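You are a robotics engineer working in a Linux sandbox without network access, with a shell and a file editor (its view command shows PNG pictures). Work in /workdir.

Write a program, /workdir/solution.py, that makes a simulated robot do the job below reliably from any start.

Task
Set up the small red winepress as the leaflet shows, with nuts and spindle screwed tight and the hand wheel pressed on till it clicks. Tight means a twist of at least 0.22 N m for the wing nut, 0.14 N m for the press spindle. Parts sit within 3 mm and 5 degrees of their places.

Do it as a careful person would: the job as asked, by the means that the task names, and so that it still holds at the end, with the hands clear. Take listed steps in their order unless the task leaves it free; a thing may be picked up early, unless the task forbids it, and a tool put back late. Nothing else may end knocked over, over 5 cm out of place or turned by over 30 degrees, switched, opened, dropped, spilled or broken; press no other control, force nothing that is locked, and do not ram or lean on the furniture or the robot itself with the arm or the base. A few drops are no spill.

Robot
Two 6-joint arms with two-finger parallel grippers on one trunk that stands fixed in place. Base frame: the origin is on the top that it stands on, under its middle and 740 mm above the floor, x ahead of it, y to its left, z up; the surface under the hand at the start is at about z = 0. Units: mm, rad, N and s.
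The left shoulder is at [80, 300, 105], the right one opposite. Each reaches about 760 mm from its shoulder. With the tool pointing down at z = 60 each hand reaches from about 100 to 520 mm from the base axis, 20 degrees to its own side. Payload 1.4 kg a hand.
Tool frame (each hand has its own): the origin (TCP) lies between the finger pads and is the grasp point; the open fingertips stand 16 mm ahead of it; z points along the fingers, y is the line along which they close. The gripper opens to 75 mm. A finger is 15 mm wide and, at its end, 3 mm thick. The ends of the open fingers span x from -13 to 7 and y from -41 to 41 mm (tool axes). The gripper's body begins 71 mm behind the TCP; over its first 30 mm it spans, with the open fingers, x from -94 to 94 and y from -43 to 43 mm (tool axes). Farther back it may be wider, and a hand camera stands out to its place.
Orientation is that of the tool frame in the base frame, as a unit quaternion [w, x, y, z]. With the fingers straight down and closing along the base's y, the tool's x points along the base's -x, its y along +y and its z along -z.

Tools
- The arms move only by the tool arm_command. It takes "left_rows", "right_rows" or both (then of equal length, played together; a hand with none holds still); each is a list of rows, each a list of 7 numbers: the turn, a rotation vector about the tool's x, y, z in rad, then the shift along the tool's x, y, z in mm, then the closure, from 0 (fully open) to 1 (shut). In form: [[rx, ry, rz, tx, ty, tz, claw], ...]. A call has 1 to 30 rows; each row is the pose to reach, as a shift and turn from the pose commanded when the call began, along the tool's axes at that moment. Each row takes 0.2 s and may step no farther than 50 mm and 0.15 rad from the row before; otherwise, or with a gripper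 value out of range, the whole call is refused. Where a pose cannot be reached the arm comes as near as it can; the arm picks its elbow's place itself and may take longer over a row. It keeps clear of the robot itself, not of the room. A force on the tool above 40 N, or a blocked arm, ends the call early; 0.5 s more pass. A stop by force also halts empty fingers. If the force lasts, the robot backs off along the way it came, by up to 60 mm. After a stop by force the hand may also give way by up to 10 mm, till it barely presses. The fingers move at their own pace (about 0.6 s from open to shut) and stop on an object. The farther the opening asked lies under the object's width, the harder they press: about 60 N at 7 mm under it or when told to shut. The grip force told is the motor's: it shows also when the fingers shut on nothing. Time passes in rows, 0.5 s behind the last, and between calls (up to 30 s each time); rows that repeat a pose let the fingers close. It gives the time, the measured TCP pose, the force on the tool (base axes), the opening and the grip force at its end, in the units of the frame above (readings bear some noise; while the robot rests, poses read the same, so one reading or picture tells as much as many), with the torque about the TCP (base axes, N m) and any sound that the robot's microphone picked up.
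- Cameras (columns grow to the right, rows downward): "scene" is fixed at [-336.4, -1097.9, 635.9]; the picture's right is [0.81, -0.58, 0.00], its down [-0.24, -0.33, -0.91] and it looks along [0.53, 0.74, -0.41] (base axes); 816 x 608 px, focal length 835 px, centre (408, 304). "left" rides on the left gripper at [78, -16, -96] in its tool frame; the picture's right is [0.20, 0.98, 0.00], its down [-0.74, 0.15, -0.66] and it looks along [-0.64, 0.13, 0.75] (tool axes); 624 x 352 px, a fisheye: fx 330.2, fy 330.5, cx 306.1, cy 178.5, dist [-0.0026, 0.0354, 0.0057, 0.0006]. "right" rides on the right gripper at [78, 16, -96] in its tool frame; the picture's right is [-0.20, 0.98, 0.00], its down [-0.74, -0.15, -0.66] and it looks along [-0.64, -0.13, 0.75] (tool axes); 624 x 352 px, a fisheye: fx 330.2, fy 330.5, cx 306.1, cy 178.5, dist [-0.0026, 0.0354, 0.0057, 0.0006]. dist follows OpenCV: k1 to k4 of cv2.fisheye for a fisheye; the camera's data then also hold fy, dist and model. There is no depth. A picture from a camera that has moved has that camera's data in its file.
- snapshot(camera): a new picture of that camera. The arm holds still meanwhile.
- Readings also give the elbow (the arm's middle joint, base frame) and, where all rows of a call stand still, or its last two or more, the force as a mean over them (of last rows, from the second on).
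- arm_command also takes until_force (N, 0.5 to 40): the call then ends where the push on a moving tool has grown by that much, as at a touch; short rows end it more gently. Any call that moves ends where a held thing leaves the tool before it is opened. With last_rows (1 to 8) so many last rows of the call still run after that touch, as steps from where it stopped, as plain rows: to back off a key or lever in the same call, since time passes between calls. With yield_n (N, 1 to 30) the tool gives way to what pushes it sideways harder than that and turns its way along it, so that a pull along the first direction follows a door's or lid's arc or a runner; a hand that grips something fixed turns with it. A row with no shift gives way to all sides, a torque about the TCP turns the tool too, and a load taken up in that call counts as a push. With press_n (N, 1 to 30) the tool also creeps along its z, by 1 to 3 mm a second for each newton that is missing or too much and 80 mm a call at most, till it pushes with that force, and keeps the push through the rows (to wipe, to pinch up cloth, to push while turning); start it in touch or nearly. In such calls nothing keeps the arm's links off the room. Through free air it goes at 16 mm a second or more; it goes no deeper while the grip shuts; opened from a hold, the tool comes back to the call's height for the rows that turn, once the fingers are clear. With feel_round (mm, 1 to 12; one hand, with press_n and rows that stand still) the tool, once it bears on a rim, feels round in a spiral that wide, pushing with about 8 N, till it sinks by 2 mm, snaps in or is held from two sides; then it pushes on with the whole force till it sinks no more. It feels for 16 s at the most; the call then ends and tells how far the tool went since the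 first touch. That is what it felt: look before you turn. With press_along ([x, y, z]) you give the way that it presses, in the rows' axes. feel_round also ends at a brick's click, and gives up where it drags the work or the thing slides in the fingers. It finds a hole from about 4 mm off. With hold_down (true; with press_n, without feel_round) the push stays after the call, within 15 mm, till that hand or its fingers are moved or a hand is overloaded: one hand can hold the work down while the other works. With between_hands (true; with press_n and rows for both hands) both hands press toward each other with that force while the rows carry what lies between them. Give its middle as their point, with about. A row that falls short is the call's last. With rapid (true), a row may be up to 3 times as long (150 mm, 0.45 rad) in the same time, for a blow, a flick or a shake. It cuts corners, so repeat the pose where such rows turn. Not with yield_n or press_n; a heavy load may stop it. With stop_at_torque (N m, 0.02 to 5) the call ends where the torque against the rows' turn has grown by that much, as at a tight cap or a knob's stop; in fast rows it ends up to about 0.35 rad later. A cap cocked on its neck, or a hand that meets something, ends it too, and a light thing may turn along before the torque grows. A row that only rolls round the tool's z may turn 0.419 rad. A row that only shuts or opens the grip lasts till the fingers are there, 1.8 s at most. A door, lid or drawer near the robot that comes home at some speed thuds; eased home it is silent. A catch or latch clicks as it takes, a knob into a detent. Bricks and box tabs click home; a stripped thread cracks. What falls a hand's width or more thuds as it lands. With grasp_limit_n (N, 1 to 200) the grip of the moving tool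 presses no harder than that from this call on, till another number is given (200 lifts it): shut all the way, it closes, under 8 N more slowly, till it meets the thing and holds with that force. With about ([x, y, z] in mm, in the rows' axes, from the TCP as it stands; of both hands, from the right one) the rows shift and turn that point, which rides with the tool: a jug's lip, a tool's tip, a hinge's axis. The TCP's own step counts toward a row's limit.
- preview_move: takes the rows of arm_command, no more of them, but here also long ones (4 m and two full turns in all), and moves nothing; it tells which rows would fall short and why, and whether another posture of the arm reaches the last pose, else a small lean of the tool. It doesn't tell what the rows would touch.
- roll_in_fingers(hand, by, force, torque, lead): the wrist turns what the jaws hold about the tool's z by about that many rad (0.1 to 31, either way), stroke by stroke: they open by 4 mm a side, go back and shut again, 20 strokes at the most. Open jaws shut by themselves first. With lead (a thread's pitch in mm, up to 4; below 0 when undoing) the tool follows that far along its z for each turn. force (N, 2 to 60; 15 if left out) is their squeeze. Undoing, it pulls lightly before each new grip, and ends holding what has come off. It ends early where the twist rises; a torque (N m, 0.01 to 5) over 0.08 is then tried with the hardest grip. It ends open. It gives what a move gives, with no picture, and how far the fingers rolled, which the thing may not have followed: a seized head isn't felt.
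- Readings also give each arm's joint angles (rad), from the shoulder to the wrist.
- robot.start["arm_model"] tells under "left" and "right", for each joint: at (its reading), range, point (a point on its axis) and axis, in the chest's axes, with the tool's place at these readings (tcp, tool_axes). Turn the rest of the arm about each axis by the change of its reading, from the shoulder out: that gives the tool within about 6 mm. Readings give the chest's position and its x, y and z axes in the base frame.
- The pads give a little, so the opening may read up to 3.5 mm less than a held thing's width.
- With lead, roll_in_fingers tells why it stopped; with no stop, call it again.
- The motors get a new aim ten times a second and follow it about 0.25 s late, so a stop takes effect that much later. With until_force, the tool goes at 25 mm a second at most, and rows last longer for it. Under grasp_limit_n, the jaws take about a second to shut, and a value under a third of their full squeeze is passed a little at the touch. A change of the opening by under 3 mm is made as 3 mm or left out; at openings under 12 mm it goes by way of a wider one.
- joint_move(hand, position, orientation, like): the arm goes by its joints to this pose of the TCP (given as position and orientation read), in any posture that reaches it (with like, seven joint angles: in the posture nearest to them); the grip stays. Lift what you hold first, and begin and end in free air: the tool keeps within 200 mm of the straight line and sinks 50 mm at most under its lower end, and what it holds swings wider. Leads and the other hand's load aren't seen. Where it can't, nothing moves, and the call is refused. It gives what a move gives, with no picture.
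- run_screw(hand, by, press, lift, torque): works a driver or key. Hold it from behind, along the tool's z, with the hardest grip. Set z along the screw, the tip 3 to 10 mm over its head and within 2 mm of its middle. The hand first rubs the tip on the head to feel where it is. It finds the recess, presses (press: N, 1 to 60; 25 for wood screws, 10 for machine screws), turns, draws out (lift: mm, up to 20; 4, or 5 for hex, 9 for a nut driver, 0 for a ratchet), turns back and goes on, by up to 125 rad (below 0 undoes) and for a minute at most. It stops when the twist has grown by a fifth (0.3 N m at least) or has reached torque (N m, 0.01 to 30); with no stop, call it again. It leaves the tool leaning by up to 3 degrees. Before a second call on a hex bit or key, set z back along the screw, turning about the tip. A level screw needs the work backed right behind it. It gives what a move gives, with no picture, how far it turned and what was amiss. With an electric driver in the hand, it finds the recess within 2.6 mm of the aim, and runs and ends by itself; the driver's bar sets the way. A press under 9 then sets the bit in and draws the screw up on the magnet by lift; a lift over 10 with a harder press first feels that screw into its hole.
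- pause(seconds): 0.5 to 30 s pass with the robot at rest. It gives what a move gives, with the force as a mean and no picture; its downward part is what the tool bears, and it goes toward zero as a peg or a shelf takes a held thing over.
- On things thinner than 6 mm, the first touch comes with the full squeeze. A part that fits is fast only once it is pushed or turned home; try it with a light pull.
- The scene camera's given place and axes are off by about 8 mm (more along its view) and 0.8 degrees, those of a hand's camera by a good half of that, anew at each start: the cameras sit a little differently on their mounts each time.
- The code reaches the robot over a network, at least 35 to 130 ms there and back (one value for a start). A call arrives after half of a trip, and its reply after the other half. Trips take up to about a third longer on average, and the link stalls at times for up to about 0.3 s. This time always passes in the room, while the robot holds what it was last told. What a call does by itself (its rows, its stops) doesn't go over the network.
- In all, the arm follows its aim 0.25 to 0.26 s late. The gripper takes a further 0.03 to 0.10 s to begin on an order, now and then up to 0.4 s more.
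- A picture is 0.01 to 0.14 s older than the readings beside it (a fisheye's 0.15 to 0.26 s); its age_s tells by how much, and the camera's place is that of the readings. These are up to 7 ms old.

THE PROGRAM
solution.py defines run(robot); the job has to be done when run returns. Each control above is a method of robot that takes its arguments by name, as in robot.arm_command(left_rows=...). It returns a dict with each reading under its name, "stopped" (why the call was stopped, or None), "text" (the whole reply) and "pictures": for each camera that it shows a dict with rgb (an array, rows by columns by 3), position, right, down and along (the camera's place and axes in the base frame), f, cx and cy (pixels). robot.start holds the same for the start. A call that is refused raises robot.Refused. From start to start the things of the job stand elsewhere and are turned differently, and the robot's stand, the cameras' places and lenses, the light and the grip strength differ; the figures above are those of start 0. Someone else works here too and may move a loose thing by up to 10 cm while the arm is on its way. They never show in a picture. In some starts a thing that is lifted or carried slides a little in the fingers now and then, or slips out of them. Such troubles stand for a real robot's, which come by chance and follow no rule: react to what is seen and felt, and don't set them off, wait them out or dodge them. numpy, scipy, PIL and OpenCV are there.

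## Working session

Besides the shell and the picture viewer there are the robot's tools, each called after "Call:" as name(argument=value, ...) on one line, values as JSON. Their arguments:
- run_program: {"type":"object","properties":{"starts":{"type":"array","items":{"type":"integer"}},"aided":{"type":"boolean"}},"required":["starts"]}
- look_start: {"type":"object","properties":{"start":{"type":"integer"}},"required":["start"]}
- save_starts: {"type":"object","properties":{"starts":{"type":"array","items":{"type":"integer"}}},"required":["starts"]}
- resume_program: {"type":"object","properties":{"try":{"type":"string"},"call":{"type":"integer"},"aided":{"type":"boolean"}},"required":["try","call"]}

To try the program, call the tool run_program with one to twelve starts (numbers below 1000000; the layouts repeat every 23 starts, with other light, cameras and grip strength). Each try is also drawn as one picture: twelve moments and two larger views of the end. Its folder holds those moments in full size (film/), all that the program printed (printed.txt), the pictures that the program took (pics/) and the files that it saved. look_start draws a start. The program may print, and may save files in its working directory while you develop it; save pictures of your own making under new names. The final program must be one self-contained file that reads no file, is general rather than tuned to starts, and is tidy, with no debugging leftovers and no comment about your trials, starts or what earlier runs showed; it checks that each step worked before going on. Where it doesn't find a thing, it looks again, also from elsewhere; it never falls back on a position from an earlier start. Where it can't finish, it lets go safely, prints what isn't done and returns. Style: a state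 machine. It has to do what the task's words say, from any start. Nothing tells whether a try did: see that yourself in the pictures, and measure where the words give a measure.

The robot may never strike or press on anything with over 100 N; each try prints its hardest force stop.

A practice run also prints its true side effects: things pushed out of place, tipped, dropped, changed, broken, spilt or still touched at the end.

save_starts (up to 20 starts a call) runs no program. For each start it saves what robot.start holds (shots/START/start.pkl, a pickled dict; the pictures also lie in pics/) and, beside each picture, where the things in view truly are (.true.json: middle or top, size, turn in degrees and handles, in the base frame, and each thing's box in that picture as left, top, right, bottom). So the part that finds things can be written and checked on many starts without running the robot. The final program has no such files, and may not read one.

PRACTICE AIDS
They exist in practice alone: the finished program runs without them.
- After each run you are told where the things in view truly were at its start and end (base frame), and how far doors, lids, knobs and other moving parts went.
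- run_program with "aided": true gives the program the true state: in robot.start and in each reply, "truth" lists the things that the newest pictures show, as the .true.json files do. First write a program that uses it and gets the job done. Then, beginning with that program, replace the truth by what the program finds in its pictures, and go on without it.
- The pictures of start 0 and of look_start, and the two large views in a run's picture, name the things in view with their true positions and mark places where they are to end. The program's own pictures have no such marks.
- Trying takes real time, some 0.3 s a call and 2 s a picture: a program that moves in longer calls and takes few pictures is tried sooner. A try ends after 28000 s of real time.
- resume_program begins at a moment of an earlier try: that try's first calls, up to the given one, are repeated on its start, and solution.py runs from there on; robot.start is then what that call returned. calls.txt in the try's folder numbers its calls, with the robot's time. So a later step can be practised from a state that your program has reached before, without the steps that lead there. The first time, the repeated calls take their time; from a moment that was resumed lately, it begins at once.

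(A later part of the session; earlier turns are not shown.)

```bash
cd /workdir; cat src/80_plans.py; cat dev/job.py
```

```text
# ---------------------------------------------------------------------------
# Choosing arms, holds and postures
# ---------------------------------------------------------------------------

FINGER_EDGE = np.array([6.5, 0.0, 16.0])
FINGERTIP = np.array([0.0, 0.0, 14.0])
THUMB_OPENING = 31.0
CLICK_FORCES = np.arange(10.0, 51, 5)


def descent(*heights):
    return shift(z=np.array(heights, float))


def handy_twin(thing, pose, grasp):
    """The twin of a pose in which the fingers that hold a part by `grasp` close level and point down the most."""
    twins = PARTS[thing.kind].layings
    heights = (pose @ twins @ grasp)[:, 2]
    return twins[np.argmin(5 * np.abs(heights[:, 1]) + heights[:, 2])]


class Plan:
    """Which arm takes which thing by which hold, and where to: a seat, or a spot on the table."""

    def __init__(self, cost, hand, thing, twin, hold):
        self.cost, self.hand, self.thing, self.twin, self.hold = cost, hand, thing, twin, hold
        self.spot = None


class Planner:
    def __init__(self, scene, hands):
        self.scene, self.hands = scene, hands
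        self.random = np.random.default_rng(0)

    def strain(self, hand, poses, opening, thing=None, lenient=False):
        """How awkward each row of tool poses is; infinite where one is out of reach or the hand is in the table.

        Given the thing that is handled, the room round the whole arm counts too.
        """
        q = hand.arm.tool.joints_for(poses)
        slack = joint_room(q).min(-1) + 0.03 * lenient
        reached = (slack > 0.03) & (hand.dip(poses, opening).max(-1) < 2 * lenient)
        cost = np.where(reached, 0.1 / slack.clip(0.03), np.inf)
        for tried in hand.tried:
            cost += 2 * np.exp(-(norm(q - tried).min(-1) / 0.3) ** 2)
        if thing and reached.any():
            room = hand.room(q[reached].reshape(-1, 6), opening, [thing], True) + 2 * lenient
            room = room.reshape(reached.sum(), -1).min(1)
            cost[reached] += np.where(room > 0.5, 6 / (room.clip(0) + 1), np.inf)
        return cost

    def holds(self, hand, thing, to_seat):
        """The holds in which the hand touches the part with its pads alone."""
        holds = [hold for hold in PARTS[thing.kind].holds if hold.fit_to_seat or not to_seat]
        for hold in holds:
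            balls = hand_balls(hand.arm.side, hold.opening)
            if (thing.shape.distance(apply(hold.pose, balls[:, :3])) - balls[:, 3]).min() > 2:
                yield hold

    def seatings(self, hand, thing, grasp, width, seat, lenient=False):
        """The strain of putting a part into a seat, for each of the turns in which it fits."""
        part = PARTS[thing.kind]
        poses = Berth(self.scene.one(part.base), seat, part.turns[:, None]).pose(part.course) @ grasp
        return self.strain(hand, poses, width + 8, thing, lenient)

    def berth_for_load(self, hand, seat):
        """The best way into the seat for what the hand holds; None if there is none."""
        thing = hand.arm.held
        part = PARTS[thing.kind]
        costs = self.seatings(hand, thing, inv(thing.local.value), hand.hold.width, seat, lenient=True)
        if np.isfinite(costs.min()):
            return Berth(self.scene.one(part.base), seat, part.turns[costs.argmin()])

    def pickings(self, hand, thing, poses, hold, roughly=False):
        """The strain of taking a part that lies at some poses, for each of its twins; `roughly` skips the room round it."""
        part = PARTS[thing.kind]
        grasps = poses[..., None, :, :] @ part.twins @ hold.pose
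        pitch = np.arccos(-grasps[..., 2, 2].clip(-1, 1))
        usable = (np.abs(grasps[..., 2, 1]) < 0.4) & (pitch < (26 if hold.sink else 71) * DEG)
        cost = np.full(usable.shape, np.inf)
        if usable.any():
            course = descent(0, part.lift) @ grasps[usable][:, None]
            cost[usable] = self.strain(hand, course, hold.opening, None if roughly else thing)
        return cost + 0.75 * pitch ** 2 + hold.cost

    def endings(self, thing, seat):
        """The arms and holds with which a part can be put into the seat, with their strain."""
        endings = [(hand, hold, self.seatings(hand, thing, hold.pose, hold.width, seat).min() + 0.75 * hold.pitch ** 2)
                   for hand in self.hands for hold in self.holds(hand, thing, True)]
        return [ending for ending in endings if np.isfinite(ending[2])]

    def hardest(self, thing, seats):
        """The index of the seat that is hardest to get at; it is filled while there is most room."""
        def ease(seat):
            return sum(np.exp(-strain - 2 * hold.pitch ** 2) for _, hold, strain in self.endings(thing, seat)
                       if hold.width == PARTS[thing.kind].holds[0].width)
        return int(np.argmin([ease(seat) for seat in seats])) if len(seats) > 2 else 0

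    def best_pick(self, thing, pose, endings):
        plans = [Plan(np.inf, None, thing, None, None)]
        for hand, hold, strain in endings:
            costs = self.pickings(hand, thing, pose, hold)
            plans.append(Plan(strain + costs.min(), hand, thing, PARTS[thing.kind].twins[costs.argmin()], hold))
        return min(plans, key=lambda plan: plan.cost)

    def clearance(self, thing, poses, enough):
        """The free space round a thing in each of some poses on the table."""
        skin = apply(poses, thing.shape.skin[::5])
        room = np.minimum(self.scene.distance(skin, enough, [thing]), stand_distance(skin))
        return np.minimum(room, self.scene.bench.inset(skin) + 15).min(-1)

    def free_spots(self, thing):
        """For each way to lay a thing down: free poses on the table and how cramped they are."""
        for rest, _ in STEADY_RESTS[thing.kind]:
            x, y, yaw = self.random.uniform((130, -600, -np.pi), (560, 700, np.pi), (5000, 3)).T
            poses = shift(x, y) @ turn(2, yaw) @ rest
            bare = self.scene.bench.bare(apply(poses, thing.shape.skin[::5])).min(-1)
            room = self.clearance(thing, poses, 50)
            free = room > 20
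            if free.any():
                yield poses[free], (50 - room[free]) / 20 + 2 * (bare[free] < 8)

    def spot_for_load(self, hand):
        """Where the hand can lay down what it holds."""
        thing = hand.arm.held
        for spots, cramped in self.free_spots(thing):
            spots = spots @ handy_twin(thing, spots[0], inv(thing.local.value))
            falls = hand.fall(spots)
            poses = hand.tool_pose(descent(0, 20) @ (shift(z=falls) @ spots)[:, None])
            costs = cramped + self.strain(hand, poses, hand.hold.opening, lenient=True) + 10 * np.abs(poses[:, 0, 2, 1])
            costs += norm((poses[:, 0] - hand.arm.pose)[:, :2, 3]) / 300 + falls / 2
            best = np.argsort(costs)[:80]
            costs = costs[best] + self.strain(hand, poses[best], hand.hold.opening, thing, lenient=True)
            if np.isfinite(costs.min()):
                return spots[best[costs.argmin()]]
        raise Trouble(f"there is no place to lay the {thing.kind} down")

    def first_legs(self, thing):
        """Some easy and some less easy ways to take a thing, wherever it is to go."""
        plans = [Plan(cost, hand, thing, twin, hold) for hand in self.hands for hold in self.holds(hand, thing, False)
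                 for cost, twin in zip(self.pickings(hand, thing, thing.pose, hold), PARTS[thing.kind].twins)
                 if np.isfinite(cost)]
        plans.sort(key=lambda plan: plan.cost)
        return [plans[k] for k in np.unique(np.geomspace(1, len(plans), 20).astype(int) - 1)] if plans else []

    def detour(self, thing, endings):
        """The best way to lay a thing down elsewhere, from where it can go to its seat, and the cost of both legs."""
        legs, best, least = self.first_legs(thing), None, np.inf
        for spots, cramped in self.free_spots(thing) if legs and endings else ():
            useful = sorted(endings, key=lambda ending: ending[2] + self.pickings(
                ending[0], thing, spots[:60], ending[1], roughly=True).min(initial=np.inf))[:14]
            twins = [handy_twin(thing, spots[0], leg.hold.pose) for leg in legs]
            courses = np.array([descent(0, 20) @ spots[:, None] @ twin @ leg.hold.pose for leg, twin in zip(legs, twins)])
            there = np.array([leg.cost + self.strain(leg.hand, course, leg.hold.opening) for leg, course in zip(legs, courses)])
            there += 0.75 * np.arccos(-courses[:, :, 0, 2, 2].clip(-1, 1)) ** 2
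            hopeful = np.argsort(there.min(0) + cramped)[:1200]
            onward = np.min([strain + self.pickings(hand, thing, spots[hopeful], hold, True).min(1)
                             for hand, hold, strain in useful], 0)
            for k in hopeful[np.argsort((there.min(0) + cramped)[hopeful] + onward)[:30]]:
                onward = cramped[k] + self.best_pick(thing, spots[k], useful).cost
                for leg, twin, course, cost in zip(legs, twins, courses[:, k], there[:, k] + onward):
                    if cost < least:
                        cost += self.strain(leg.hand, course[None], leg.hold.opening, thing)[0]
                        if cost < least:
                            best, least, leg.spot = leg, cost, spots[k] @ twin
            if best:
                break
        return best, least

    def plan(self, things, seat):
        """The next carry that takes one of the things to the seat or nearer to it; None if there is none."""
        endings = self.endings(things[0], seat)
        plan = min((self.best_pick(thing, thing.pose, endings) for thing in things), key=lambda plan: plan.cost)
        if plan.cost > 7:
            for thing in things:
                detour, cost = self.detour(thing, endings)
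                if cost + 2 < plan.cost:
                    return detour
        return plan if np.isfinite(plan.cost) else None

    def hook(self, hand, thing, way):
        """The shut fingertips' poses just behind the nearest wall of a thing that is to go along `way`."""
        azimuth, pitch, roll = lattice(span(20, 20), np.arange(5, 66, 10), span(105, 15)).T * DEG
        turned = turn(2, heading(-way) + azimuth) @ turn(1, np.pi - pitch) @ turn(2, roll) @ shift(z=-16)
        balls = hand_balls(hand.arm.side, 0)[:2 * len(FINGER_BALLS)]
        fingers = apply(turned, balls[:, :3])
        floor = max(0, apply(thing.pose, thing.shape.ends.reshape(-1, 3))[:, 2].min())
        lifts = shift(z=floor + 2.5 - (fingers[..., 2] - balls[:, 3]).min(1))
        places = shift(*(thing.middle * [1, 1, 0] - span(thing.shape.radius + 30, 4)[:, None] * way).T)
        poses = places @ (lifts @ turned)[:, None]
        gaps = (thing.shape.distance(apply(inv(thing.pose) @ poses, balls[:, :3])) - balls[:, 3]).min(-1)
        behind = np.logical_or.accumulate(gaps < -1, 1) & (gaps > 4)
        return poses[np.arange(len(poses)), behind.argmax(1)][behind.any(1)], pitch[behind.any(1)]

    def drag(self, thing):
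        """The hand, the hooking pose and the shift that draw a thing to where it is easier to take."""
        best, least = None, np.inf
        for hand, angle in itertools.product(self.hands, span(180, 20)[1:] * DEG):
            way = apply(turn(2, angle), unit((hand.arm.base - thing.middle) * [1, 1, 0]))
            shifts = np.arange(0, 131, 10)[:, None] * way
            room = self.clearance(thing, shift(*shifts.T) @ thing.pose, 30)
            reach = norm((thing.middle + shifts - hand.arm.base)[:, :2])
            free = np.minimum.accumulate(room) > min(2, room[0] - 1)
            gain = np.where(free, room / 12 - np.abs(reach - 400) / 40, -np.inf)
            if gain[3:].max() > gain[0]:
                pull = shifts[3 + gain[3:].argmax()]
                poses, pitch = self.hook(hand, thing, way)
                course = np.array([shift(z=25), np.eye(4), shift(*pull / 2), shift(*pull)]) @ poses[:, None]
                costs = self.strain(hand, course, 0, thing) + 3 * pitch ** 2 - gain[3:].max()
                if costs.min(initial=np.inf) < least:
                    best, least = (hand, poses[costs.argmin()], pull), costs.min()
        return best

    def window(self, thing):
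        """The hand, its grips and the range of bearings that give the longest strokes, over a quarter turn, on a screw."""
        thread, axis = THREADS[thing.kind], shift(*thing.pose[:3, 3])
        best, most = None, -np.inf
        for hand, pitch in itertools.product(self.hands, np.arange(20, 66, 5) * DEG):
            bearings = heading(thing.middle - hand.arm.base) + span(175, 5) * DEG
            grips = np.array([turn(2, (90 - pinch.azimuth) * DEG) @ Hold(pinch, pitch).pose for pinch in thread.pinches])
            poses = axis @ turn(2, bearings)[:, None] @ grips
            gearing = np.abs(np.gradient(hand.arm.tool.joints_for(poses), bearings, axis=0)).max((1, 2))
            awkward = np.maximum(self.strain(hand, poses, thread.opening, thing), 1.15 * gearing)
            for limit in (2.5, 6):
                for run in np.split(np.arange(len(awkward)), np.flatnonzero(np.diff(awkward < limit)) + 1):
                    score = min(len(run), 27) - 4 * pitch - 2 * limit
                    if awkward[run[0]] < limit and len(run) > 19 and score > most:
                        best, most = (hand, grips, bearings[run[0]], bearings[run[-1]]), score
        if not best:
            raise Trouble(f"no hand can turn the {thing.kind}")
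        return best

    def thumb(self, wheel):
        """The hand and the pose, relative to the wheel's web, in which two fingertips can press hardest."""
        azimuth, pitch = lattice(span(180, 10)[1:], np.arange(15, 61, 5)).T * DEG
        turned = turn(2, azimuth) @ turn(1, np.pi - pitch) @ shift(*-FINGER_EDGE)
        web, options = apply(wheel.pose, WEB_TOP * UP), []
        for hand in self.hands:
            poses = shift(*web) @ descent(14, -4) @ turned[:, None]
            q = hand.arm.tool.joints_for(shift(*web) @ turned)
            bend = give(hand.arm.tool.frames(q), FINGER_EDGE)
            force = (CLICK_FORCES * (joint_room(q[:, None] + CLICK_FORCES[:, None] * bend[:, None]) > 0.01)).max(1)
            costs = self.strain(hand, poses, THUMB_OPENING, wheel) - force / 4 + 100 * norm(bend)
            options.append((costs.min(), hand, turned[costs.argmin()]))
        cost, hand, pose = min(options, key=lambda option: option[0])
        if not np.isfinite(cost):
            raise Trouble("no hand can press on the wheel")
        return hand, pose
# dev tail: logs, checkpoints, resume
import glob, traceback, json
CFG = json.load(open(os.environ.get('CFG', '/workdir/dev/cfg.json'))); json.dump(CFG, open('cfg.json', 'w'))
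LAB = START in CFG.get('lab', [])
def _wrap(cls, name, after):
    f = getattr(cls, name)
    def g(s, *a, **k):
        r = f(s, *a, **k); after(s, r, *a, **k); return r
    setattr(cls, name, g)
def _rel(b, t): return fmt(inv(b.frame) @ t.pose @ inv(b.turned))
def _F(arm): return np.array(arm.reply[arm.hand + '_force'])
_wrap(Hand, 'line_up', lambda s, r, b, p: log('  lined', _rel(b, s.arm.held), 'want', fmt(p[:6]), 'F', _F(s.arm)))
_wrap(Hand, 'guide', lambda s, r, b, a, k: log('  guided', _rel(b, s.arm.held), 'want', fmt(k[-1][:6]), 'F', _F(s.arm), 'open', s.arm.opening))
_wrap(Hand, 'try_seat', lambda s, r, b, st, aim, al: log('  try_seat', r, aim[:2]))
_wrap(Hand, 'take', lambda s, r, t, tw, h: log('  took', r, s.arm.hand, 'open', s.arm.opening, 'w', h.width, 'pitch', round(h.pitch / DEG), 'grip', s.arm.reply[s.arm.hand + '_grip_force']))
_wrap(Hand, 'let_go', lambda s, r, p: log('  let go'))
def _turned(s, r, angles, **k):
    log(f'   turn rows {len(angles)} got {(s.held_at-s.bearing)/DEG:.0f} twist {s.arm.twist:.2f} open {s.arm.opening:.1f} z {s.thing.pose[2,3]:.1f}', 'F', _F(s.arm), 'drift', (s.arm.pose - s.screwed(s.held_at - s.bearing) @ s.held[0])[:3, 3])
_wrap(Screwing, 'turn_through', _turned)
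_wrap(Screwing, 'take_hold', lambda s, r: log(f'  stroke {s.strokes} grip {s.grip} at {(s.held_at-s.low)/DEG:.0f} open {s.arm.opening:.1f} twist {s.arm.twist:.2f}', truth(s.thing.kind, s.thing.middle)))
_read = Arm.read
KEYS = set()
def _read2(s, r):
    _read(s, r)
    new = set(r) - KEYS; KEYS.update(r)
    odd = [k for k in r if not k.startswith(('left_', 'right_', 'chest', 'left joints', 'right joints')) and k not in ('t', 'text', 'stopped', 'pictures', 'truth', 'stops so far')]
    if odd: log('   reply', {k: r[k] for k in odd})
Arm.read = _read2
def _now(job): return max(a.reply['t'] for a in job.scene.arms)
import builtins
def print(*a, **k):
    if 'file' in k: return builtins.print(*a, **k)
    builtins.print(f'[{REC.n}]', *[str(x)[:900] for x in a]); log('PRINT', *a)
def dev_run(job, state):
    t0 = time.time()
    while state is not State.DONE:
        if state is State.CHOOSE or state is State.CLICK or (state is State.GRIP_THREAD and job.screwing is None):
            os.makedirs('ck', exist_ok=True); save((job, state, REC.n, REC.last), f'ck/{REC.n:04d}.pkl')
            if job.kind in CFG.get('stop_after', []) and not job.todo[job.kind]: state = State.FINISH
        if state not in (State.GRIP_THREAD, State.RUN_DOWN):
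            log(state.name, job.kind, f't {_now(job):.0f} real {time.time()-t0:.0f} cpu {time.process_time():.0f}')
        was = state
        state = job.step(state)
        if was is State.CHOOSE and state is State.FETCH:
            p = job.plan; log(f' plan {job.kind} {p.hand.arm.hand} cost {p.cost:.1f} w {p.hold.width} pitch {p.hold.pitch/DEG:.0f} spot {p.spot is not None} seat', fmt(job.seat), 'pinch z', round(p.hold.pinch[2, 3]), 'to tilt', p.spot is not None and round(angle_between(p.spot[:3, 2], UP) / DEG))
        if was is State.CHECK and job.thing and job.berth:
            log('  sits', _rel(job.berth, job.thing), truth(job.kind, job.thing.middle))
        if LAB:
            if state in (State.GRIP_THREAD, State.CLICK): state = State.ADVANCE
            if state is State.REVIEW: state = State.FINISH
            if job.setbacks > CFG.get('patience', 99) and was is not State.FINISH and state is not State.DONE:
                print('GAVE UP', job.kind)
                try:
                    job.finish()
                except Trouble as e: print('finish', e)
                if job.kind in ('ring', 'yoke', 'spindle') or any(a.held for a in job.scene.arms): state = State.DONE
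                else: job.thing.seated = True; state = State.ADVANCE; job.setbacks = 0
        if time.time() - t0 > CFG.get('real', 1e9) and state is State.CHOOSE: state = State.FINISH
        if job.setbacks > CFG.get('patience', 99) and state is not State.DONE and was is not State.FINISH: state = State.FINISH
    print('left', [k for k, v in job.todo.items() if v])
    print(f'calls {REC.n} t {_now(job):.0f} real {time.time()-t0:.0f} cpu {time.process_time():.0f}')
def _mark(r): return (r.get('t'), str(r.get('left_joint angles')), str(r.get('right_joint angles')))
_put = Recorder.put
def _put2(s, name, k, r):
    _put(s, name, k, r)
    if isinstance(r, dict): s.last = _mark(r)
Recorder.put = _put2
def run(robot):
    robot = Recorder(robot)
    try:
        if robot.start.get('t', 1) > 0.5:
            job, state, robot.n, _ = restore('/workdir/runs/' + CFG['resume'][str(START)], robot)
            for a in job.scene.arms: a.robot = robot
        else: job, state = Job(robot), State.SURVEY
        dev_run(job, state)
    except Exception:
        print('CRASH', traceback.format_exc()[-500:])
# drops on purpose, to practise the recovery
DROPS = [tuple(d) for d in CFG.get('drops', {}).get(str(START), [])]; COUNT = {}
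if LAB:
    _r = np.random.default_rng(START)
    DROPS += [(k, n, int(_r.integers(4, 9))) for k, ns in CFG['labdrops'].items() for n in ns]
_insert = Hand.insert
def _insert2(s, berth):
    arm = s.arm; kind = arm.held.kind; COUNT[kind] = COUNT.get(kind, 0) + 1
    d = [d for d in DROPS if d[0] == kind and d[1] == COUNT[kind]]
    if not d: return _insert(s, berth)
    robot = arm.robot
    class Dropper:
        Refused = robot.Refused
        def __getattr__(_, n): return getattr(robot, n)
        def arm_command(_, **k):
            rows = k[arm.hand + '_rows']
            if len(rows) < 11: return robot.arm_command(**k)
            rows = rows[:min(d[0][2], len(rows) - 5) + 1]
            for r in rows[-2:]: r[6] = 0.0
            arm.robot = robot; arm.read(robot.arm_command(**{arm.hand + '_rows': rows}, grasp_limit_n=200)); arm.forget_aim(); arm.emptied = True
            raise Trouble('dropped on purpose')
    arm.robot = Dropper()
    try: _insert(s, berth)
    finally: arm.robot = robot
Hand.insert = _insert2
def loose_truth(sc, thing):
    out = []
    for tr in REC.truths[::-1]:
        for t in tr:
            if thing.kind == t['name'].split()[-1] and not any(o.known and o.kind == thing.kind and norm(o.middle - t['centre']) < 28 for o in sc.things) and not any(norm(np.array(t['centre']) - u[0]) < 3 for u in out): out.append((t['centre'], t['tilt']))
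    return out
_leads = Scene.leads
def _leads2(s, thing, pictures, areas):
    t0 = time.process_time(); os.makedirs('ld', exist_ok=True)
    save((s, s.things.index(thing), areas, [(p.rgb, p.eye.pose, p.eye.local.value, p.opening, p.wood, p.focal, p.centre, p.lens) for p in pictures], list(REC.truths)), f'ld/{REC.n:04d}.pkl')
    L = _leads(s, thing, pictures, areas)
    log(f' leads {thing.kind} pics {len(pictures)} cpu {time.process_time()-t0:.0f} true', loose_truth(s, thing), '|', ' | '.join(f'{"free" if g.free else "flat"} q{g.quality:.2f} {g.middle.round()} t{angle_between(g.pose[:3, 2], UP)/DEG:.0f}' for g in L[:3]))
    if L and len(pictures) < 4:
        ims = []
        for p in pictures:
            im = _crop(p.rgb, 312, 176, 624, 352, 1, gain=1.25)
            for g, c in zip(L[:2], ((0, 255, 0), (255, 0, 255))):
                for e in g.outlines([p], 1):
                    for u, v in e.uv: cv2.rectangle(im, (int(u + .5), int(v + .5)), (int(u + .5), int(v + .5)), c, -1)
            ims.append(im)
        cv2.imwrite(f'ld/{REC.n:04d}.jpg', np.hstack(ims), [cv2.IMWRITE_JPEG_QUALITY, 92])
    return L
Scene.leads = _leads2
_wrap(Scene, 'accept', lambda s, r, t, g: s.searching and log(' accepted', t.kind, t.middle, 'z axis', t.pose[:3, 2]))
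```

```bash
cd /workdir; cat src/85_hands.py
```

```text
# ---------------------------------------------------------------------------
# What one hand does: taking, fitting, screwing, pressing and letting go
# ---------------------------------------------------------------------------

MOVED_ON_TABLE = np.array([5, 5, 0.2, 0.002, 0.002, 0.1])
LEANING = np.array([0, 0, 0, 0.04, 0.04, 0])
IN_HAND = np.array([0.8, 0.25, 0.8, 0.006, 0.008, 0.01])
SLID_IN_HAND = np.array([1, 1, 4, 0.015, 0.015, 0.02])
SLIDES = shift(z=-np.arange(5, 21, 5))
LET_GO = np.array([1, 1, 1, 0.015, 0.015, 0.025])
ON_THREAD = np.array([0.2, 0.2, 0.3, 0.003, 0.003, 0.03])
PLAY = np.array([0.3, 0.3, 0.05, 0.001, 0.001, 0.005])
ROW_STEP = np.array([1, 1, 1, 0.02, 0.02, 0.03, 0.4])
SPIRAL = [key(0, np.sqrt(k) * np.array([np.cos(2.4 * k), np.sin(2.4 * k)])) for k in range(10)]
SWING = 0.55
TABLE = types.SimpleNamespace(pose=np.eye(4))


def bearing(pose):
    return heading(pose[:3, 1]) - np.pi / 2


def convincing(thing):
    """The support that a picture has to give a thing; less for one that was found again after a miss."""
    return CONVINCING * 0.8 ** len(thing.missed_at)


class Hand(Pilot):
    def __init__(self, scene, arm):
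        super().__init__(scene, arm)
        self.hold = self.grasped = None
        self.tried = []

    def pinch(self, hold):
        return self.arm.pose @ inv(hold.pose) @ hold.pinch

    def move_to(self, pose, speed=8, free=True):
        self.arm.follow(within_limits(self.arm.straight(pose), 0.015), speed, free)

    def settle_at(self, pose, tolerance, point=ORIGIN, swing=1.0):
        """Works off what the friction has left between a point of the tool and where the pose wants it."""
        for _ in range(4):
            if norm((apply(self.arm.pose, point) - apply(pose, point)) * [1, 1, 0.5]) < tolerance:
                break
            self.arm.settle(within_limits(self.arm.tool.joints_for(pose), 0.015), point, swing)

    def try_posture(self, pose):
        """Travels to a pose. The posture is noted, so that a step that has to be redone is done differently."""
        self.tried.append(self.arm.tool.joints_for(pose))
        self.travel(self.tried[-1])

    def inspect(self, thing, doubt, instead=None, as_wanted=lambda: True):
        """Looks at a thing, also from elsewhere unless it shows as wanted, and tells whether it was seen."""
        sights, seen = [], False
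        while True:
            turned = thing.pose @ spins(12)[1:6] if thing.kind == "nut" and thing.seated else ()
            shown = self.scene.examine(self.arm, thing, doubt, instead=instead, others=turned) > convincing(thing)
            if shown and as_wanted():
                return True
            sights.append(unit(thing.middle - self.arm.eye.pose[:3, 3]))
            seen, q = seen or shown, self.viewpoint(thing.middle, 190, 50, sights) if len(sights) < 3 else None
            if q is None:
                return seen
            self.travel(q)

    def look_round(self, point, distance):
        """Pictures of the table round a point, from several sides."""
        pictures = []
        self.withdraw()
        self.arm.grip(FULL_OPENING)
        for pitch, hidden_too in zip((75, 60, 60) * 2, [False] * 3 + [True] * 3):
            sights = [unit(point - picture.eye.pose[:3, 3]) for picture in pictures]
            q = self.viewpoint(point, distance, pitch, sights, hidden_too) if len(pictures) < 3 else None
            if q is not None:
                self.travel(q)
                pictures.append(self.scene.search_picture(self.arm))
        return pictures

    def look_everywhere(self):
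        pictures = []
        for q, opening in zip(mirrored(SURVEY, self.arm.side), SURVEY_OPENINGS):
            if self.room(q[None], FULL_OPENING)[0] > WIDE - 6:
                self.arm.grip(opening)
                self.travel(q)
                pictures.append(self.scene.search_picture(self.arm))
        self.park()
        return pictures

    def approach(self, thing, twin, hold):
        """Goes down to a thing with open fingers, unless the pictures on the way show that it is gone."""
        arm = self.arm
        grasp = thing.pose @ twin @ hold.pose
        top = apply(thing.pose, thing.shape.ends.reshape(-1, 3))[:, 2].max()
        doubt, least = MOVED_ON_TABLE + LEANING * (thing.parent is not None), 0.77 * convincing(thing)
        arm.grip(hold.opening)
        self.try_posture(shift(z=top + 40 - grasp[2, 3]) @ grasp)
        if self.scene.examine(arm, thing, doubt) < least:
            return False
        self.move_to(shift(z=14) @ thing.pose @ twin @ hold.pose, 10)
        return self.scene.examine(arm, thing, doubt / 3) > least

    def take(self, thing, twin, hold):
        """Pinches a thing and lifts it, out of its seat the way it came; tells whether the pinch was good."""
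        arm, part = self.arm, PARTS[thing.kind]
        pose, base = thing.pose @ twin, self.scene.one(part.base)
        lifts = part.entry[::-1, :3] @ base.pose[:3, :3].T if thing.parent is base else [part.lift * UP]
        self.move_to(pose @ hold.pose, 5)
        self.settle_at(pose @ hold.pose, 1.6, FINGERTIP, 0.75)
        if hold.sink:
            rows = arm.tool.joints_for(descent(*-hold.sink * np.linspace(0, 1.5, 12).clip(0, 1)) @ pose @ hold.pose)
            arm.bear(rows, FINGERTIP, np.linspace(-1, 1.5, 12).clip(0), SWING * np.linspace(1, 0, 12))
        else:
            arm.relax()
        off = six_vector(inv(pose @ hold.pinch) @ self.pinch(hold))
        arm.grip(0, part.force)
        if not hold.fits(arm.opening):
            arm.grip(hold.opening)
            return False
        self.hold, arm.held, arm.emptied = hold, thing, False
        thing.missed_at, thing.ruled_out = [], []
        thing.put(self.pinch(hold) @ inv(hold.pinch @ motion(off * [1, 0, 1, 0, 1, 0])), IN_HAND, arm.tool, self.pinch(hold))
        self.grasped = thing.local.value
        arm.friction.expect_load(part.weight, apply(thing.local.value, thing.shape.middle))
        for lifted in shift(*np.transpose(lifts)) @ arm.pose:
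            self.move_to(lifted, 6)
        self.look_at_load()
        return True

    def has_load(self):
        return self.arm.opening > 2.5 and not self.arm.emptied

    def look_at_load(self):
        if not self.has_load():
            raise Trouble(f"the {self.arm.held.kind} has slipped out of the fingers")
        pinch = shift(*self.pinch(self.hold)[:3, 3])
        self.scene.examine(self.arm, self.arm.held, SLID_IN_HAND, pinch, self.arm.pose @ self.grasped, SLIDES @ self.arm.held.pose)

    def tool_pose(self, pose):
        """Where the tool is when its load has this pose."""
        return pose @ inv(self.arm.held.local.value)

    def guide(self, berth, start, keys):
        """Aims the load from one key to the next; the soft arm yields to what it touches."""
        keys = np.r_[[start], keys]
        counts = (np.abs(np.diff(keys, axis=0)) / ROW_STEP).max(1).astype(int) + 1
        rows = [np.linspace(a, b, n + 1)[1:] for a, b, n in zip(keys, keys[1:], counts)]
        rows = np.concatenate(rows + [keys[-1:]] * 6)
        swings = SWING * np.minimum(1, np.arange(len(rows))[::-1] / 6)
        q = self.arm.tool.joints_for(self.tool_pose(berth.pose(rows)))
        self.arm.bear(q, self.arm.held.local.value[:3, 3], rows[:, 6], swings)

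    def line_up(self, berth, place):
        thing = self.arm.held
        self.move_to(self.tool_pose(berth.pose(place)), 4)
        berth.base.loosen(PLAY)
        self.look_at_load()
        if not self.hold.fits(self.arm.opening):
            raise Trouble(f"the {thing.kind} has turned in the fingers")
        self.settle_at(self.tool_pose(berth.pose(place)), 0.8, thing.local.value[:3, 3])

    def try_seat(self, berth, start, aim, allowance):
        """One try to get the load from `start` to where it is let go; its height may read high by `allowance`."""
        thing = self.arm.held
        part = PARTS[thing.kind]
        last = start + aim
        self.line_up(berth, last)
        if len(part.catch):
            self.guide(berth, last, part.catch + aim)
            if berth.offset(thing)[1] > part.caught + allowance:
                return False
            aim = key(0, berth.place(thing)[:2])
            last = part.catch[-1] + aim
        self.guide(berth, last, part.home + aim)
        aside, above, _ = berth.offset(thing)
        return above < part.deep and (part.stride > 0 or aside < 1.1)

    def insert(self, berth):
        """Carries the load to its seat and tries, aiming a little differently each time, till it is in."""
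        arm, part = self.arm, PARTS[self.arm.held.kind]
        self.try_posture(self.tool_pose(berth.pose(part.entry[0])))
        self.look_at_load()
        for place in part.entry[1:-1]:
            self.move_to(self.tool_pose(berth.pose(place)), 6)
        start = part.entry[-1]
        for tries, aim in enumerate(SPIRAL):
            if self.try_seat(berth, start, aim * part.stride, min(0.3 * tries, 1.2)):
                return
            arm.relax()
            height = berth.offset(arm.held)[1]
            start = key(max(start[2], height + 3))
            self.move_to(shift(z=start[2] - height) @ arm.pose, 4, False)
        for place in part.entry[-2::-1]:
            self.move_to(self.tool_pose(berth.pose(place)), 6)
        raise Trouble(f"the {arm.held.kind} doesn't go into its seat")

    def fall(self, spots):
        """How far above some spots on the table the load has to be let go, because the hand is in the way."""
        return (self.dip(self.tool_pose(spots), self.hold.opening) - 1).clip(0, 20)

    def set_down(self, spot):
        thing, over = self.arm.held, shift(z=self.fall(spot)) @ spot
        self.try_posture(self.tool_pose(shift(z=18) @ over))
        self.look_at_load()
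        self.move_to(self.tool_pose(shift(z=4) @ over), 4, False)
        place = shift(*over[:3, 3])
        self.guide(Berth(TABLE, place, inv(place) @ over), key(4), [key(-1), key(-1, down=0.5)])
        self.let_go(None)
        thing.put(shift(*(thing.pose - spot)[:2, 3]) @ spot, ON_TABLE)

    def let_go(self, parent):
        arm, thing = self.arm, self.arm.held
        arm.friction.expect_load(0.0)
        arm.relax()
        thing.put(thing.pose, LET_GO, parent)
        arm.held = None
        arm.grip(min(FULL_OPENING, arm.opening + 9))

    def drag(self, thing, hooked, pull):
        """Draws a thing over the table with the shut fingertips."""
        arm, before = self.arm, thing.middle
        arm.grip(0, 10)
        self.try_posture(shift(z=25) @ hooked)
        self.scene.examine(arm, thing, MOVED_ON_TABLE)
        hooked = shift(*(thing.middle - before)[:2]) @ hooked
        self.move_to(hooked, 5)
        self.settle_at(hooked, 2, FINGER_EDGE)
        self.move_to(shift(*pull + 8 * unit(pull)) @ hooked, 6, False)
        arm.relax()
        self.move_to(shift(*25 * UP - 6 * unit(pull)) @ arm.pose, 6, False)
        thing.put(shift(*pull) @ thing.pose, ON_TABLE)

    def press(self, wheel, thumb):
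        """Presses two fingertips on the wheel's web, harder and harder, till it has clicked and sinks no more."""
        arm = self.arm
        arm.grip(THUMB_OPENING)
        self.travel(arm.tool.joints_for(shift(*apply(wheel.pose, (WEB_TOP + 14) * UP)) @ thumb))
        self.scene.examine(arm, wheel, LET_GO)
        pose = shift(*apply(wheel.pose, WEB_TOP * UP)) @ thumb
        self.move_to(shift(z=8) @ pose, 4)
        self.settle_at(shift(z=8) @ pose, 1, FINGER_EDGE)
        self.move_to(shift(z=-2) @ pose, 3, False)
        rows, forces = np.tile(arm.tool.joints_for(shift(z=-2) @ pose), (5, 1)), np.zeros(5)
        for force in CLICK_FORCES:
            forces, height = np.linspace(forces[-1], force, 6)[1:], arm.pose[2, 3]
            arm.bear(rows, FINGER_EDGE, forces)
            if arm.clicked and force > 25 and height - arm.pose[2, 3] < 2 or norm((arm.pose - pose)[:2, 3]) > 8:
                break
        arm.bear(rows, FINGER_EDGE, np.linspace(forces[-1], 0, 5))
        self.move_to(shift(z=16) @ pose, 6, False)


class Screwing:
    """Turns a part on its thread, stroke by stroke, between the bearings `high` and `low`."""

    def __init__(self, thing, hand, grips, low, high):
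        self.thing, self.hand, self.arm, self.thread = thing, hand, hand.arm, THREADS[thing.kind]
        self.grips, self.low, self.high = grips, low, high
        self.grip, self.strokes, self.snug, self.mark = None, 0, False, self.thread.tight

    axis = property(lambda self: shift(*self.thing.pose[:3, 3]))
    bearing = property(lambda self: self.low + (bearing(self.arm.pose) - self.low + 0.6) % (2 * np.pi) - 0.6)

    def take_hold(self):
        """Goes back round the part with open fingers, and pinches it as far back as it allows."""
        arm, hand, thread = self.arm, self.hand, self.thread
        period = 2 * np.pi / len(thread.twins)
        yaw = heading(self.thing.pose[:, 0])
        starts = [self.high - (self.high - yaw - (pinch.azimuth - 90) * DEG) % period for pinch in thread.pinches]
        grip, start = int(np.argmax(starts)), max(starts)
        arm.grip(thread.opening)
        arm.fix_aim()
        if self.grip is None:
            hand.travel(arm.tool.joints_for(shift(z=20) @ self.axis @ turn(2, start) @ self.grips[grip]))
        else:
            part = np.linspace(0, 1, 12)[1:]
            way = turn(2, self.bearing + part * (start - self.bearing)) @ between(*self.grips[[self.grip, grip]], part)
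            arm.follow(arm.tool.joints_for(self.axis @ way), 42)
        if self.grip is None or self.strokes % 3 == 0 or self.snug:
            hand.scene.examine(arm, self.thing, 3 * ON_THREAD)
        pose = self.axis @ turn(2, start) @ self.grips[grip]
        if norm((arm.pose - pose)[:3, 3]) > 5:
            hand.move_to(pose, 5)
        hand.settle_at(pose, 2.2)
        arm.relax()
        arm.grip(0, thread.force)
        self.grip, self.strokes = grip, self.strokes + 1
        if not max(0.5, thread.pinches[grip].width - 6) < arm.opening < thread.pinches[grip].width + 4:
            raise Trouble(f"the fingers closed to {arm.opening:.0f} mm on the {self.thing.kind}")
        self.held_at, self.held = self.bearing, (arm.pose, self.thing.pose)

    def screwed(self, angles):
        """The motion of the part when it is turned on from where it was pinched."""
        origin = self.held[1][:3, 3]
        return shift(z=-angles * self.thread.lead / (2 * np.pi)) @ about(origin, turn(2, -angles))

    def postures(self, angles):
        return self.arm.tool.joints_for(self.screwed(angles) @ self.held[0])

    def turn_through(self, rows, **options):
        try:
            self.arm.send(self.arm.lead_for(np.r_[rows, rows[-1:]]), **options)
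        finally:
            self.thing.put(self.screwed(self.held_at - self.bearing) @ self.held[1], ON_THREAD, self.thing.parent)

    def run_down(self):
        """A whole stroke, unless the part comes snug on the way."""
        rows = paced(self.postures(np.linspace(0, self.held_at - self.low, 30)), 33)
        try:
            self.turn_through(rows, stop_at_torque=self.thread.snug)
        except Trouble:
            if "torque" not in str(self.arm.reply["stopped"]):
                raise
            self.snug = True
        self.snug |= self.arm.twist > self.thread.snug

    def tighten(self):
        """Turns on in small steps, and tells whether the twist has reached its mark.

        The mark has a reserve over the twist that is asked for, part of which is given up if the grip keeps slipping.
        """
        arm, opening, twists = self.arm, self.arm.opening, [0.0]
        for angle in np.arange(self.held_at - self.bearing, self.held_at - self.low + 0.05, 4 * DEG)[1:]:
            self.turn_through(self.postures(angle - np.array([2, 0]) * DEG))
            twists.append(arm.twist)
            if twists[-1] > self.mark * (1 if twists[-2] > 0.7 * self.mark else 1.5):
                return True
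            strained = sum(twist > 0.6 * self.thread.snug for twist in twists)
            if abs(arm.opening - opening) > 2 or strained >= self.thread.steps[self.grip]:
                break
        if len(twists) > 1:
            self.snug = max(twists) > 0.6 * self.thread.snug
        if max(twists) > max(0.7 * self.mark, twists[-1]):
            self.mark = max(0.94 * self.mark, 0.8 * self.thread.tight)
        return False

    def let_go(self):
        self.arm.relax()
        self.arm.grip(self.thread.opening)
        self.arm.fix_aim()
        self.hand.withdraw()
```

```bash
cd /workdir; cat src/75_paths.py; grep -h -E "leads|accepted|GAVE|dropped on| plan |took|PRINT" runs/025_start107/dev.txt | cut -c1-230 | head -60
```

```text
# ---------------------------------------------------------------------------
# Paths that keep clear of the table, the things and the robot itself
# ---------------------------------------------------------------------------

WIDE = 28.0
HIGH = np.array([0, -0.35, 1.25, 1.3, 0, 0])
SMALL_SHIFTS = shift(*(9 * unit(lattice((-1, 0, 1), (-1, 0, 1), (0, 1))[np.arange(18) != 8] * 1.0)).T)
SMALL_TURNS = np.concatenate([shift(z=3) @ turn(axis, [-0.08, 0.08]) for axis in range(3)])


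def hand_balls(side, opening):
    finger = FINGER_BALLS + [0, opening / 2, 0, 0]
    return np.r_[finger, finger * [1, -1, 1, 1], HAND_BALLS, [CAMERA_BALL * [1, side, 1, 1]]]


def joint_line(a, b):
    return np.linspace(a, b, int(np.abs((b - a) * [2, 2, 2, 1, 1, 0.6]).max() / 0.08) + 2)[1:]


class Pilot:
    """Moves one arm through the scene."""

    def __init__(self, scene, arm):
        self.scene, self.arm = scene, arm
        self.other = next(other for other in scene.arms if other is not arm)
        self.random = np.random.default_rng(0)

    def room(self, q, opening, but=(), grasping=False):
        """The least free space round the arm, and what it carries, in each posture.

        A thing that is being searched for may stand anywhere, so the height over the table counts less then.
        """
        arm, scene = self.arm, self.scene
        hand = hand_balls(arm.side, opening)
        if arm.held and not grasping:
            hand = np.r_[hand, np.c_[apply(arm.held.local.value, arm.held.shape.skin), np.zeros(150)]]
        groups = [(6, hand), (3, LINK_BALLS[3]), (2, LINK_BALLS[2]), (1, LINK_BALLS[1])]
        as_read = links(q, arm.side)
        points, own = (np.concatenate([apply(frames[link], balls[:, :3]) for link, balls in groups], 1)
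                       for frames in (arm.tool.frames(q), as_read))
        radii = np.concatenate([balls[:, 3] for _, balls in groups])
        above = points[..., 2] - radii
        if grasping:
            above[:, radii < 1] *= 6
        above = np.minimum(above - scene.bench.height(points), above / (5 if scene.searching else 1))
        coarse = np.flatnonzero((radii[:-3] > 5) | (np.arange(len(radii) - 3) % 5 == 0))
        rooms = [above, scene.distance(points, 80, (*but, arm.held)) - radii, stand_distance(own[:, :-3]) - radii[:-3],
                 UPPER_ARM.distance(apply(inv(as_read[1]), own[:, coarse[:-5]])) - radii[coarse[:-5]]]
        if not grasping:
            rooms.append(self.room_from_other(points[:, coarse]) - radii[coarse])
        return np.concatenate(rooms, 1).min(1).clip(None, WIDE)

    def dip(self, poses, opening):
        """How far the hand reaches below the table's top in some tool poses."""
        balls = hand_balls(self.arm.side, opening)
        return (balls[:, 3] - poses[..., 2, :3] @ balls[:, :3].T - poses[..., 2, 3:]).max(-1)

    def room_from_other(self, points):
        balls = self.other.balls()
        return (norm(points[..., None, :] - balls[:, :3]) - balls[:, 3]).min(-1)

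    def way_out(self, q):
        """Small steps that lead from a posture up and away into wide free space."""
        tool, opening = self.arm.tool, self.arm.opening
        path, room = [q], self.room(q[None], opening)[0]
        while room < WIDE and len(path) < 25:
            pose = tool.pose_at(path[-1])
            moves = np.r_[SMALL_SHIFTS, about(pose[:3, 3], SMALL_TURNS)]
            options = within_limits(tool.joints_for(moves @ pose), 0.03)
            rooms = self.room(options, opening)
            rises = tool.pose_at(options)[:, 2, 3] - pose[2, 3]
            best = np.argmax(rooms + 0.25 * rises - 3 * norm(options - path[-1]))
            path.append(options[best])
            room = rooms[best]

    def bridge(self, start, goal):
        """The shortest free path over random raised postures; legs are checked as they are needed."""
        opening = self.arm.opening
        needed = min(WIDE - 6, self.room(np.array([start, goal]), opening).min() - 2)
        for scatter in (0.1, 0.25, 0.4):
            nodes = start + self.random.uniform(-0.1, 1.1, (80, 1)) * (goal - start)
            nodes[:, 1:4] += self.random.uniform(0, 1.1, (80, 1)) * (HIGH - nodes)[:, 1:4]
            nodes = within_limits(nodes + self.random.normal(0, scatter, nodes.shape), 0.05)
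            nodes = np.r_[[start, goal], nodes[self.room(nodes, opening) >= WIDE]]
            lengths = norm((nodes[:, None] - nodes) * [2, 2, 2, 1, 1, 0.6]) + 0.2
            free = set()
            for _ in range(80):
                _, before = dijkstra(lengths, indices=1, return_predecessors=True)
                stops = [0]
                while before[stops[-1]] >= 0:
                    stops.append(before[stops[-1]])
                legs = list(zip(stops, stops[1:]))
                for i, j in [leg for leg in legs if leg not in free]:
                    if self.room(joint_line(nodes[i], nodes[j]), opening).min() < needed:
                        lengths[i, j] = lengths[j, i] = 0
                        break
                    free.add((i, j))
                else:
                    if legs:
                        return np.concatenate([joint_line(nodes[i], nodes[j]) for i, j in legs])
                    break
        raise Trouble(f"the {self.arm.hand} arm finds no free path")

    def run(self, path, free=True):
        self.arm.follow(path, np.clip(1.3 * self.room(path, self.arm.opening), 8, 36), free)

    def withdraw(self):
        path = self.way_out(self.arm.q)
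        if len(path) > 1:
            self.run(path[1:], False)

    def travel(self, goal):
        """Goes to a posture, by the shortest way if that is no tighter than its ends."""
        arm = self.arm
        goal = within_limits(goal, 0.02)
        if self.room(arm.q[None], arm.opening)[0] < 4:
            self.withdraw()
        path = joint_line(arm.q, goal)
        rooms = self.room(np.r_[[arm.q], path], arm.opening)
        if rooms.min() < min(rooms[0], rooms[-1]) - 1 or (rooms < WIDE - 6).sum() > 5:
            out, back = self.way_out(arm.q), self.way_out(goal)[::-1]
            path = np.r_[out[1:], self.bridge(out[-1], back[0]), back[1:]]
        self.run(path)

    def viewpoint(self, point, distance, pitch, unlike=(), hidden_too=False):
        """A free posture whose camera sees a point from about `pitch` above, unlike the given directions."""
        arm = self.arm
        azimuth, down, roll, extra = lattice(span(180, 20)[1:], pitch + span(15, 15), span(180, 20)[1:], (0, 60, 140)).T
        sights = shift(*point) @ turn(2, azimuth * DEG) @ turn(1, (90 + down) * DEG) @ shift(z=-distance - extra)
        q = arm.tool.joints_for(sights @ turn(2, roll * DEG) @ turn(0, -0.27) @ inv(arm.eye.local.value))
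        cost = 0.3 * norm(q - arm.q) + np.abs(down - pitch) / 30 + extra / 50
        for direction in unlike:
            cost += 3 * np.abs(sights[:, :3, 2] @ direction) ** 2
        order = [k for k in np.argsort(cost) if joint_room(q[k]) > 0.08]
        for chosen in np.array_split(np.array(order[:300], int), 10) if len(order) >= 10 else ():
            lines = np.linspace(sights[chosen, :3, 3], point + 45 * -sights[chosen, :3, 2], 14, axis=1)
            clear = np.minimum(self.scene.distance(lines, 10, [self.other.held]), self.room_from_other(lines) + 35)
            good = chosen[((clear.min(1) > 3) | hidden_too) & (self.room(q[chosen], arm.opening) > WIDE - 6)]
            if len(good):
                return q[good[0]]

    def park(self):
        if np.abs(self.arm.q - mirrored(PARK, self.arm.side)).max() > 0.1:
            self.travel(mirrored(PARK, self.arm.side))
[46]  plan beaker left cost 0.9 w 53 pitch 0 spot False seat (-90.0 -90.0 7.0 | 0.0 0.0 0.0) pinch z 28 to tilt False
[56]   took True left open 53.1 w 53 pitch 0 grip 16.1
[57] PRINT INSERT: dropped on purpose
[69]  leads beaker pics 3 cpu 3 true [([146.0, 111.0, 20.0], 0)] | flat q0.90 [145. 111.  20.] t0 | flat q0.33 [ 62. 171.  26.] t88
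[71]  leads beaker pics 0 cpu 1 true [([146.0, 111.0, 20.0], 0)] | 
[72]  leads beaker pics 0 cpu 1 true [([146.0, 111.0, 20.0], 0)] | 
[129]  leads beaker pics 18 cpu 35 true [([146.0, 111.0, 20.0], 0)] | flat q0.81 [145. 112.  20.] t0 | flat q0.45 [ 300. -238.   20.] t0 | flat q0.32 [367.  69.  26.] t88
[130]  leads beaker pics 0 cpu 0 true [([146.0, 111.0, 20.0], 0)] | 
[131]  leads beaker pics 0 cpu 1 true [([146.0, 111.0, 20.0], 0)] | 
[138]  leads beaker pics 3 cpu 3 true [([146.0, 111.0, 20.0], 0)] | 
[147]  leads beaker pics 3 cpu 2 true [([146.0, 111.0, 20.0], 0)] | free q0.38 [654.  -7.  29.] t83 | free q0.26 [700. -10.  25.] t73
[156]  leads beaker pics 3 cpu 3 true [([146.0, 111.0, 20.0], 0)] | flat q0.96 [145. 111.  20.] t0 | flat q0.35 [ 62. 171.  26.] t88
[157]  leads beaker pics 0 cpu 0 true [([146.0, 111.0, 20.0], 0)] | 
[158]  leads beaker pics 0 cpu 0 true [([146.0, 111.0, 20.0], 0)] | 
[215]  leads beaker pics 18 cpu 35 true [([146.0, 111.0, 20.0], 0)] | flat q0.81 [145. 112.  20.] t0 | free q0.47 [ 302. -224.   28.] t136 | flat q0.26 [ 322. -136.   26.] t88
[216]  leads beaker pics 0 cpu 1 true [([146.0, 111.0, 20.0], 0)] | 
[217]  leads beaker pics 0 cpu 0 true [([146.0, 111.0, 20.0], 0)] | 
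[218]  leads beaker pics 0 cpu 0 true [([146.0, 111.0, 20.0], 0)] | 
[226]  leads beaker pics 3 cpu 2 true [([146.0, 111.0, 20.0], 0)] | 
[236]  leads beaker pics 3 cpu 3 true [([146.0, 111.0, 20.0], 0)] | flat q0.92 [145. 111.  20.] t0 | flat q0.36 [ 62. 171.  26.] t88
[237]  leads beaker pics 0 cpu 1 true [([146.0, 111.0, 20.0], 0)] | 
[238]  leads beaker pics 0 cpu 0 true [([146.0, 111.0, 20.0], 0)] | 
[295]  leads beaker pics 18 cpu 26 true [([146.0, 111.0, 20.0], 0)] | free q0.47 [131. 107.  25.] t48 | flat q0.43 [ 301. -238.   20.] t0 | free q0.48 [672. -18.  51.] t45
[296]  leads beaker pics 0 cpu 0 true [([146.0, 111.0, 20.0], 0)] | 
[297]  leads beaker pics 0 cpu 0 true [([146.0, 111.0, 20.0], 0)] | 
[305]  leads beaker pics 3 cpu 2 true [([146.0, 111.0, 20.0], 0)] | free q0.36 [657.  -6.  31.] t82
[313]  leads beaker pics 3 cpu 2 true [([146.0, 111.0, 20.0], 0)] | 
[313] PRINT GAVE UP beaker
[315]  plan ring left cost 2.2 w 18.6 pitch 15 spot False seat (0.0 0.0 56.0 | 0.0 0.0 0.0) pinch z 15 to tilt False
[329]   took True left open 18.2 w 18.6 pitch 15 grip 52.6
[330] PRINT INSERT: dropped on purpose
[341]  leads ring pics 3 cpu 3 true [([519.0, 456.0, 11.0], 0)] | free q0.74 [526. 450.  11.] t0
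[350]  leads ring pics 3 cpu 2 true [([519.0, 456.0, 11.0], 0)] | free q0.93 [526. 450.  12.] t0
[350]  accepted ring [526.07 450.29  11.51] z axis [-0. -0.  1.]
[350]  plan ring left cost 2.3 w 18.6 pitch 25 spot False seat (0.0 0.0 56.0 | 0.0 0.0 0.0) pinch z 15 to tilt False
[364]   took True left open 18.2 w 18.6 pitch 25 grip 53.5
[378]  plan parcel left cost 2.3 w 58 pitch 20 spot False seat (0.0 0.0 60.0 | 0.0 0.0 0.0) pinch z 23 to tilt False
[392]   took True left open 57.3 w 58 pitch 20 grip 6.3
[393] PRINT INSERT: dropped on purpose
[404]  leads parcel pics 3 cpu 2 true [([333.0, 23.0, 18.0], 0)] | free q1.12 [330.  19.  17.] t1 | free q1.08 [144. 111.  24.] t10 | free q0.39 [228.  55.  33.] t87
[413]  leads parcel pics 3 cpu 2 true [([333.0, 23.0, 18.0], 0)] | free q1.00 [330.  19.  17.] t1
[413]  accepted parcel [330.15  18.54  16.58] z axis [0.02 0.01 1.  ]
[413]  plan parcel left cost 2.4 w 58 pitch 20 spot False seat (0.0 0.0 60.0 | 0.0 0.0 0.0) pinch z 23 to tilt False
[427]   took True left open 57.6 w 58 pitch 20 grip 2.5
[445]  plan stave left cost 1.2 w 26 pitch 25 spot False seat (-33.5 -33.5 0.0 | -0.0 -0.0 -135.0) pinch z 78 to tilt False
[459]   took True left open 25.3 w 26 pitch 25 grip 53.4
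[460] PRINT INSERT: dropped on purpose
[471]  leads stave pics 3 cpu 4 true [([321.0, 563.0, 32.0], 90)] | free q0.64 [371. 414.  13.] t91 | flat q0.40 [214. 628.   6.] t90
[480]  leads stave pics 3 cpu 3 true [([321.0, 563.0, 32.0], 90)] | free q0.34 [369. 407.   7.] t89
[488]  leads stave pics 3 cpu 3 true [([321.0, 563.0, 32.0], 90)] | free q0.32 [235. 642.  14.] t90
[545]  leads stave pics 18 cpu 41 true [([321.0, 563.0, 32.0], 90)] | free q0.59 [331. 561.  31.] t87 | flat q0.41 [209. 388.   6.] t90 | flat q0.35 [373. 737.   6.] t90
[552]  leads stave pics 3 cpu 2 true [([321.0, 563.0, 32.0], 90)] | free q0.63 [331. 561.  32.] t91 | free q0.26 [302. 556.  56.] t51
[552]  accepted stave [330.69 561.41  32.38] z axis [ 0.25 -0.97 -0.02]
[552]  plan stave left cost 1.6 w 26 pitch 40 spot False seat (-33.5 -33.5 0.0 | -0.0 -0.0 -135.0) pinch z 78 to tilt False
[566]   took True left open 25.0 w 26 pitch 40 grip 53.1
[580]  plan stave left cost 1.2 w 26 pitch 25 spot False seat (33.5 33.5 0.0 | 0.0 0.0 45.0) pinch z 78 to tilt False
[590]   took True left open 25.0 w 26 pitch 25 grip 52.8
[604]  plan stave left cost 1.9 w 12 pitch 35 spot False seat (-47.4 0.0 0.0 | 0.0 0.0 180.0) pinch z 78 to tilt False
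[618]   took True left open 11.2 w 12 pitch 35 grip 52.8
[620] PRINT INSERT: dropped on purpose
```

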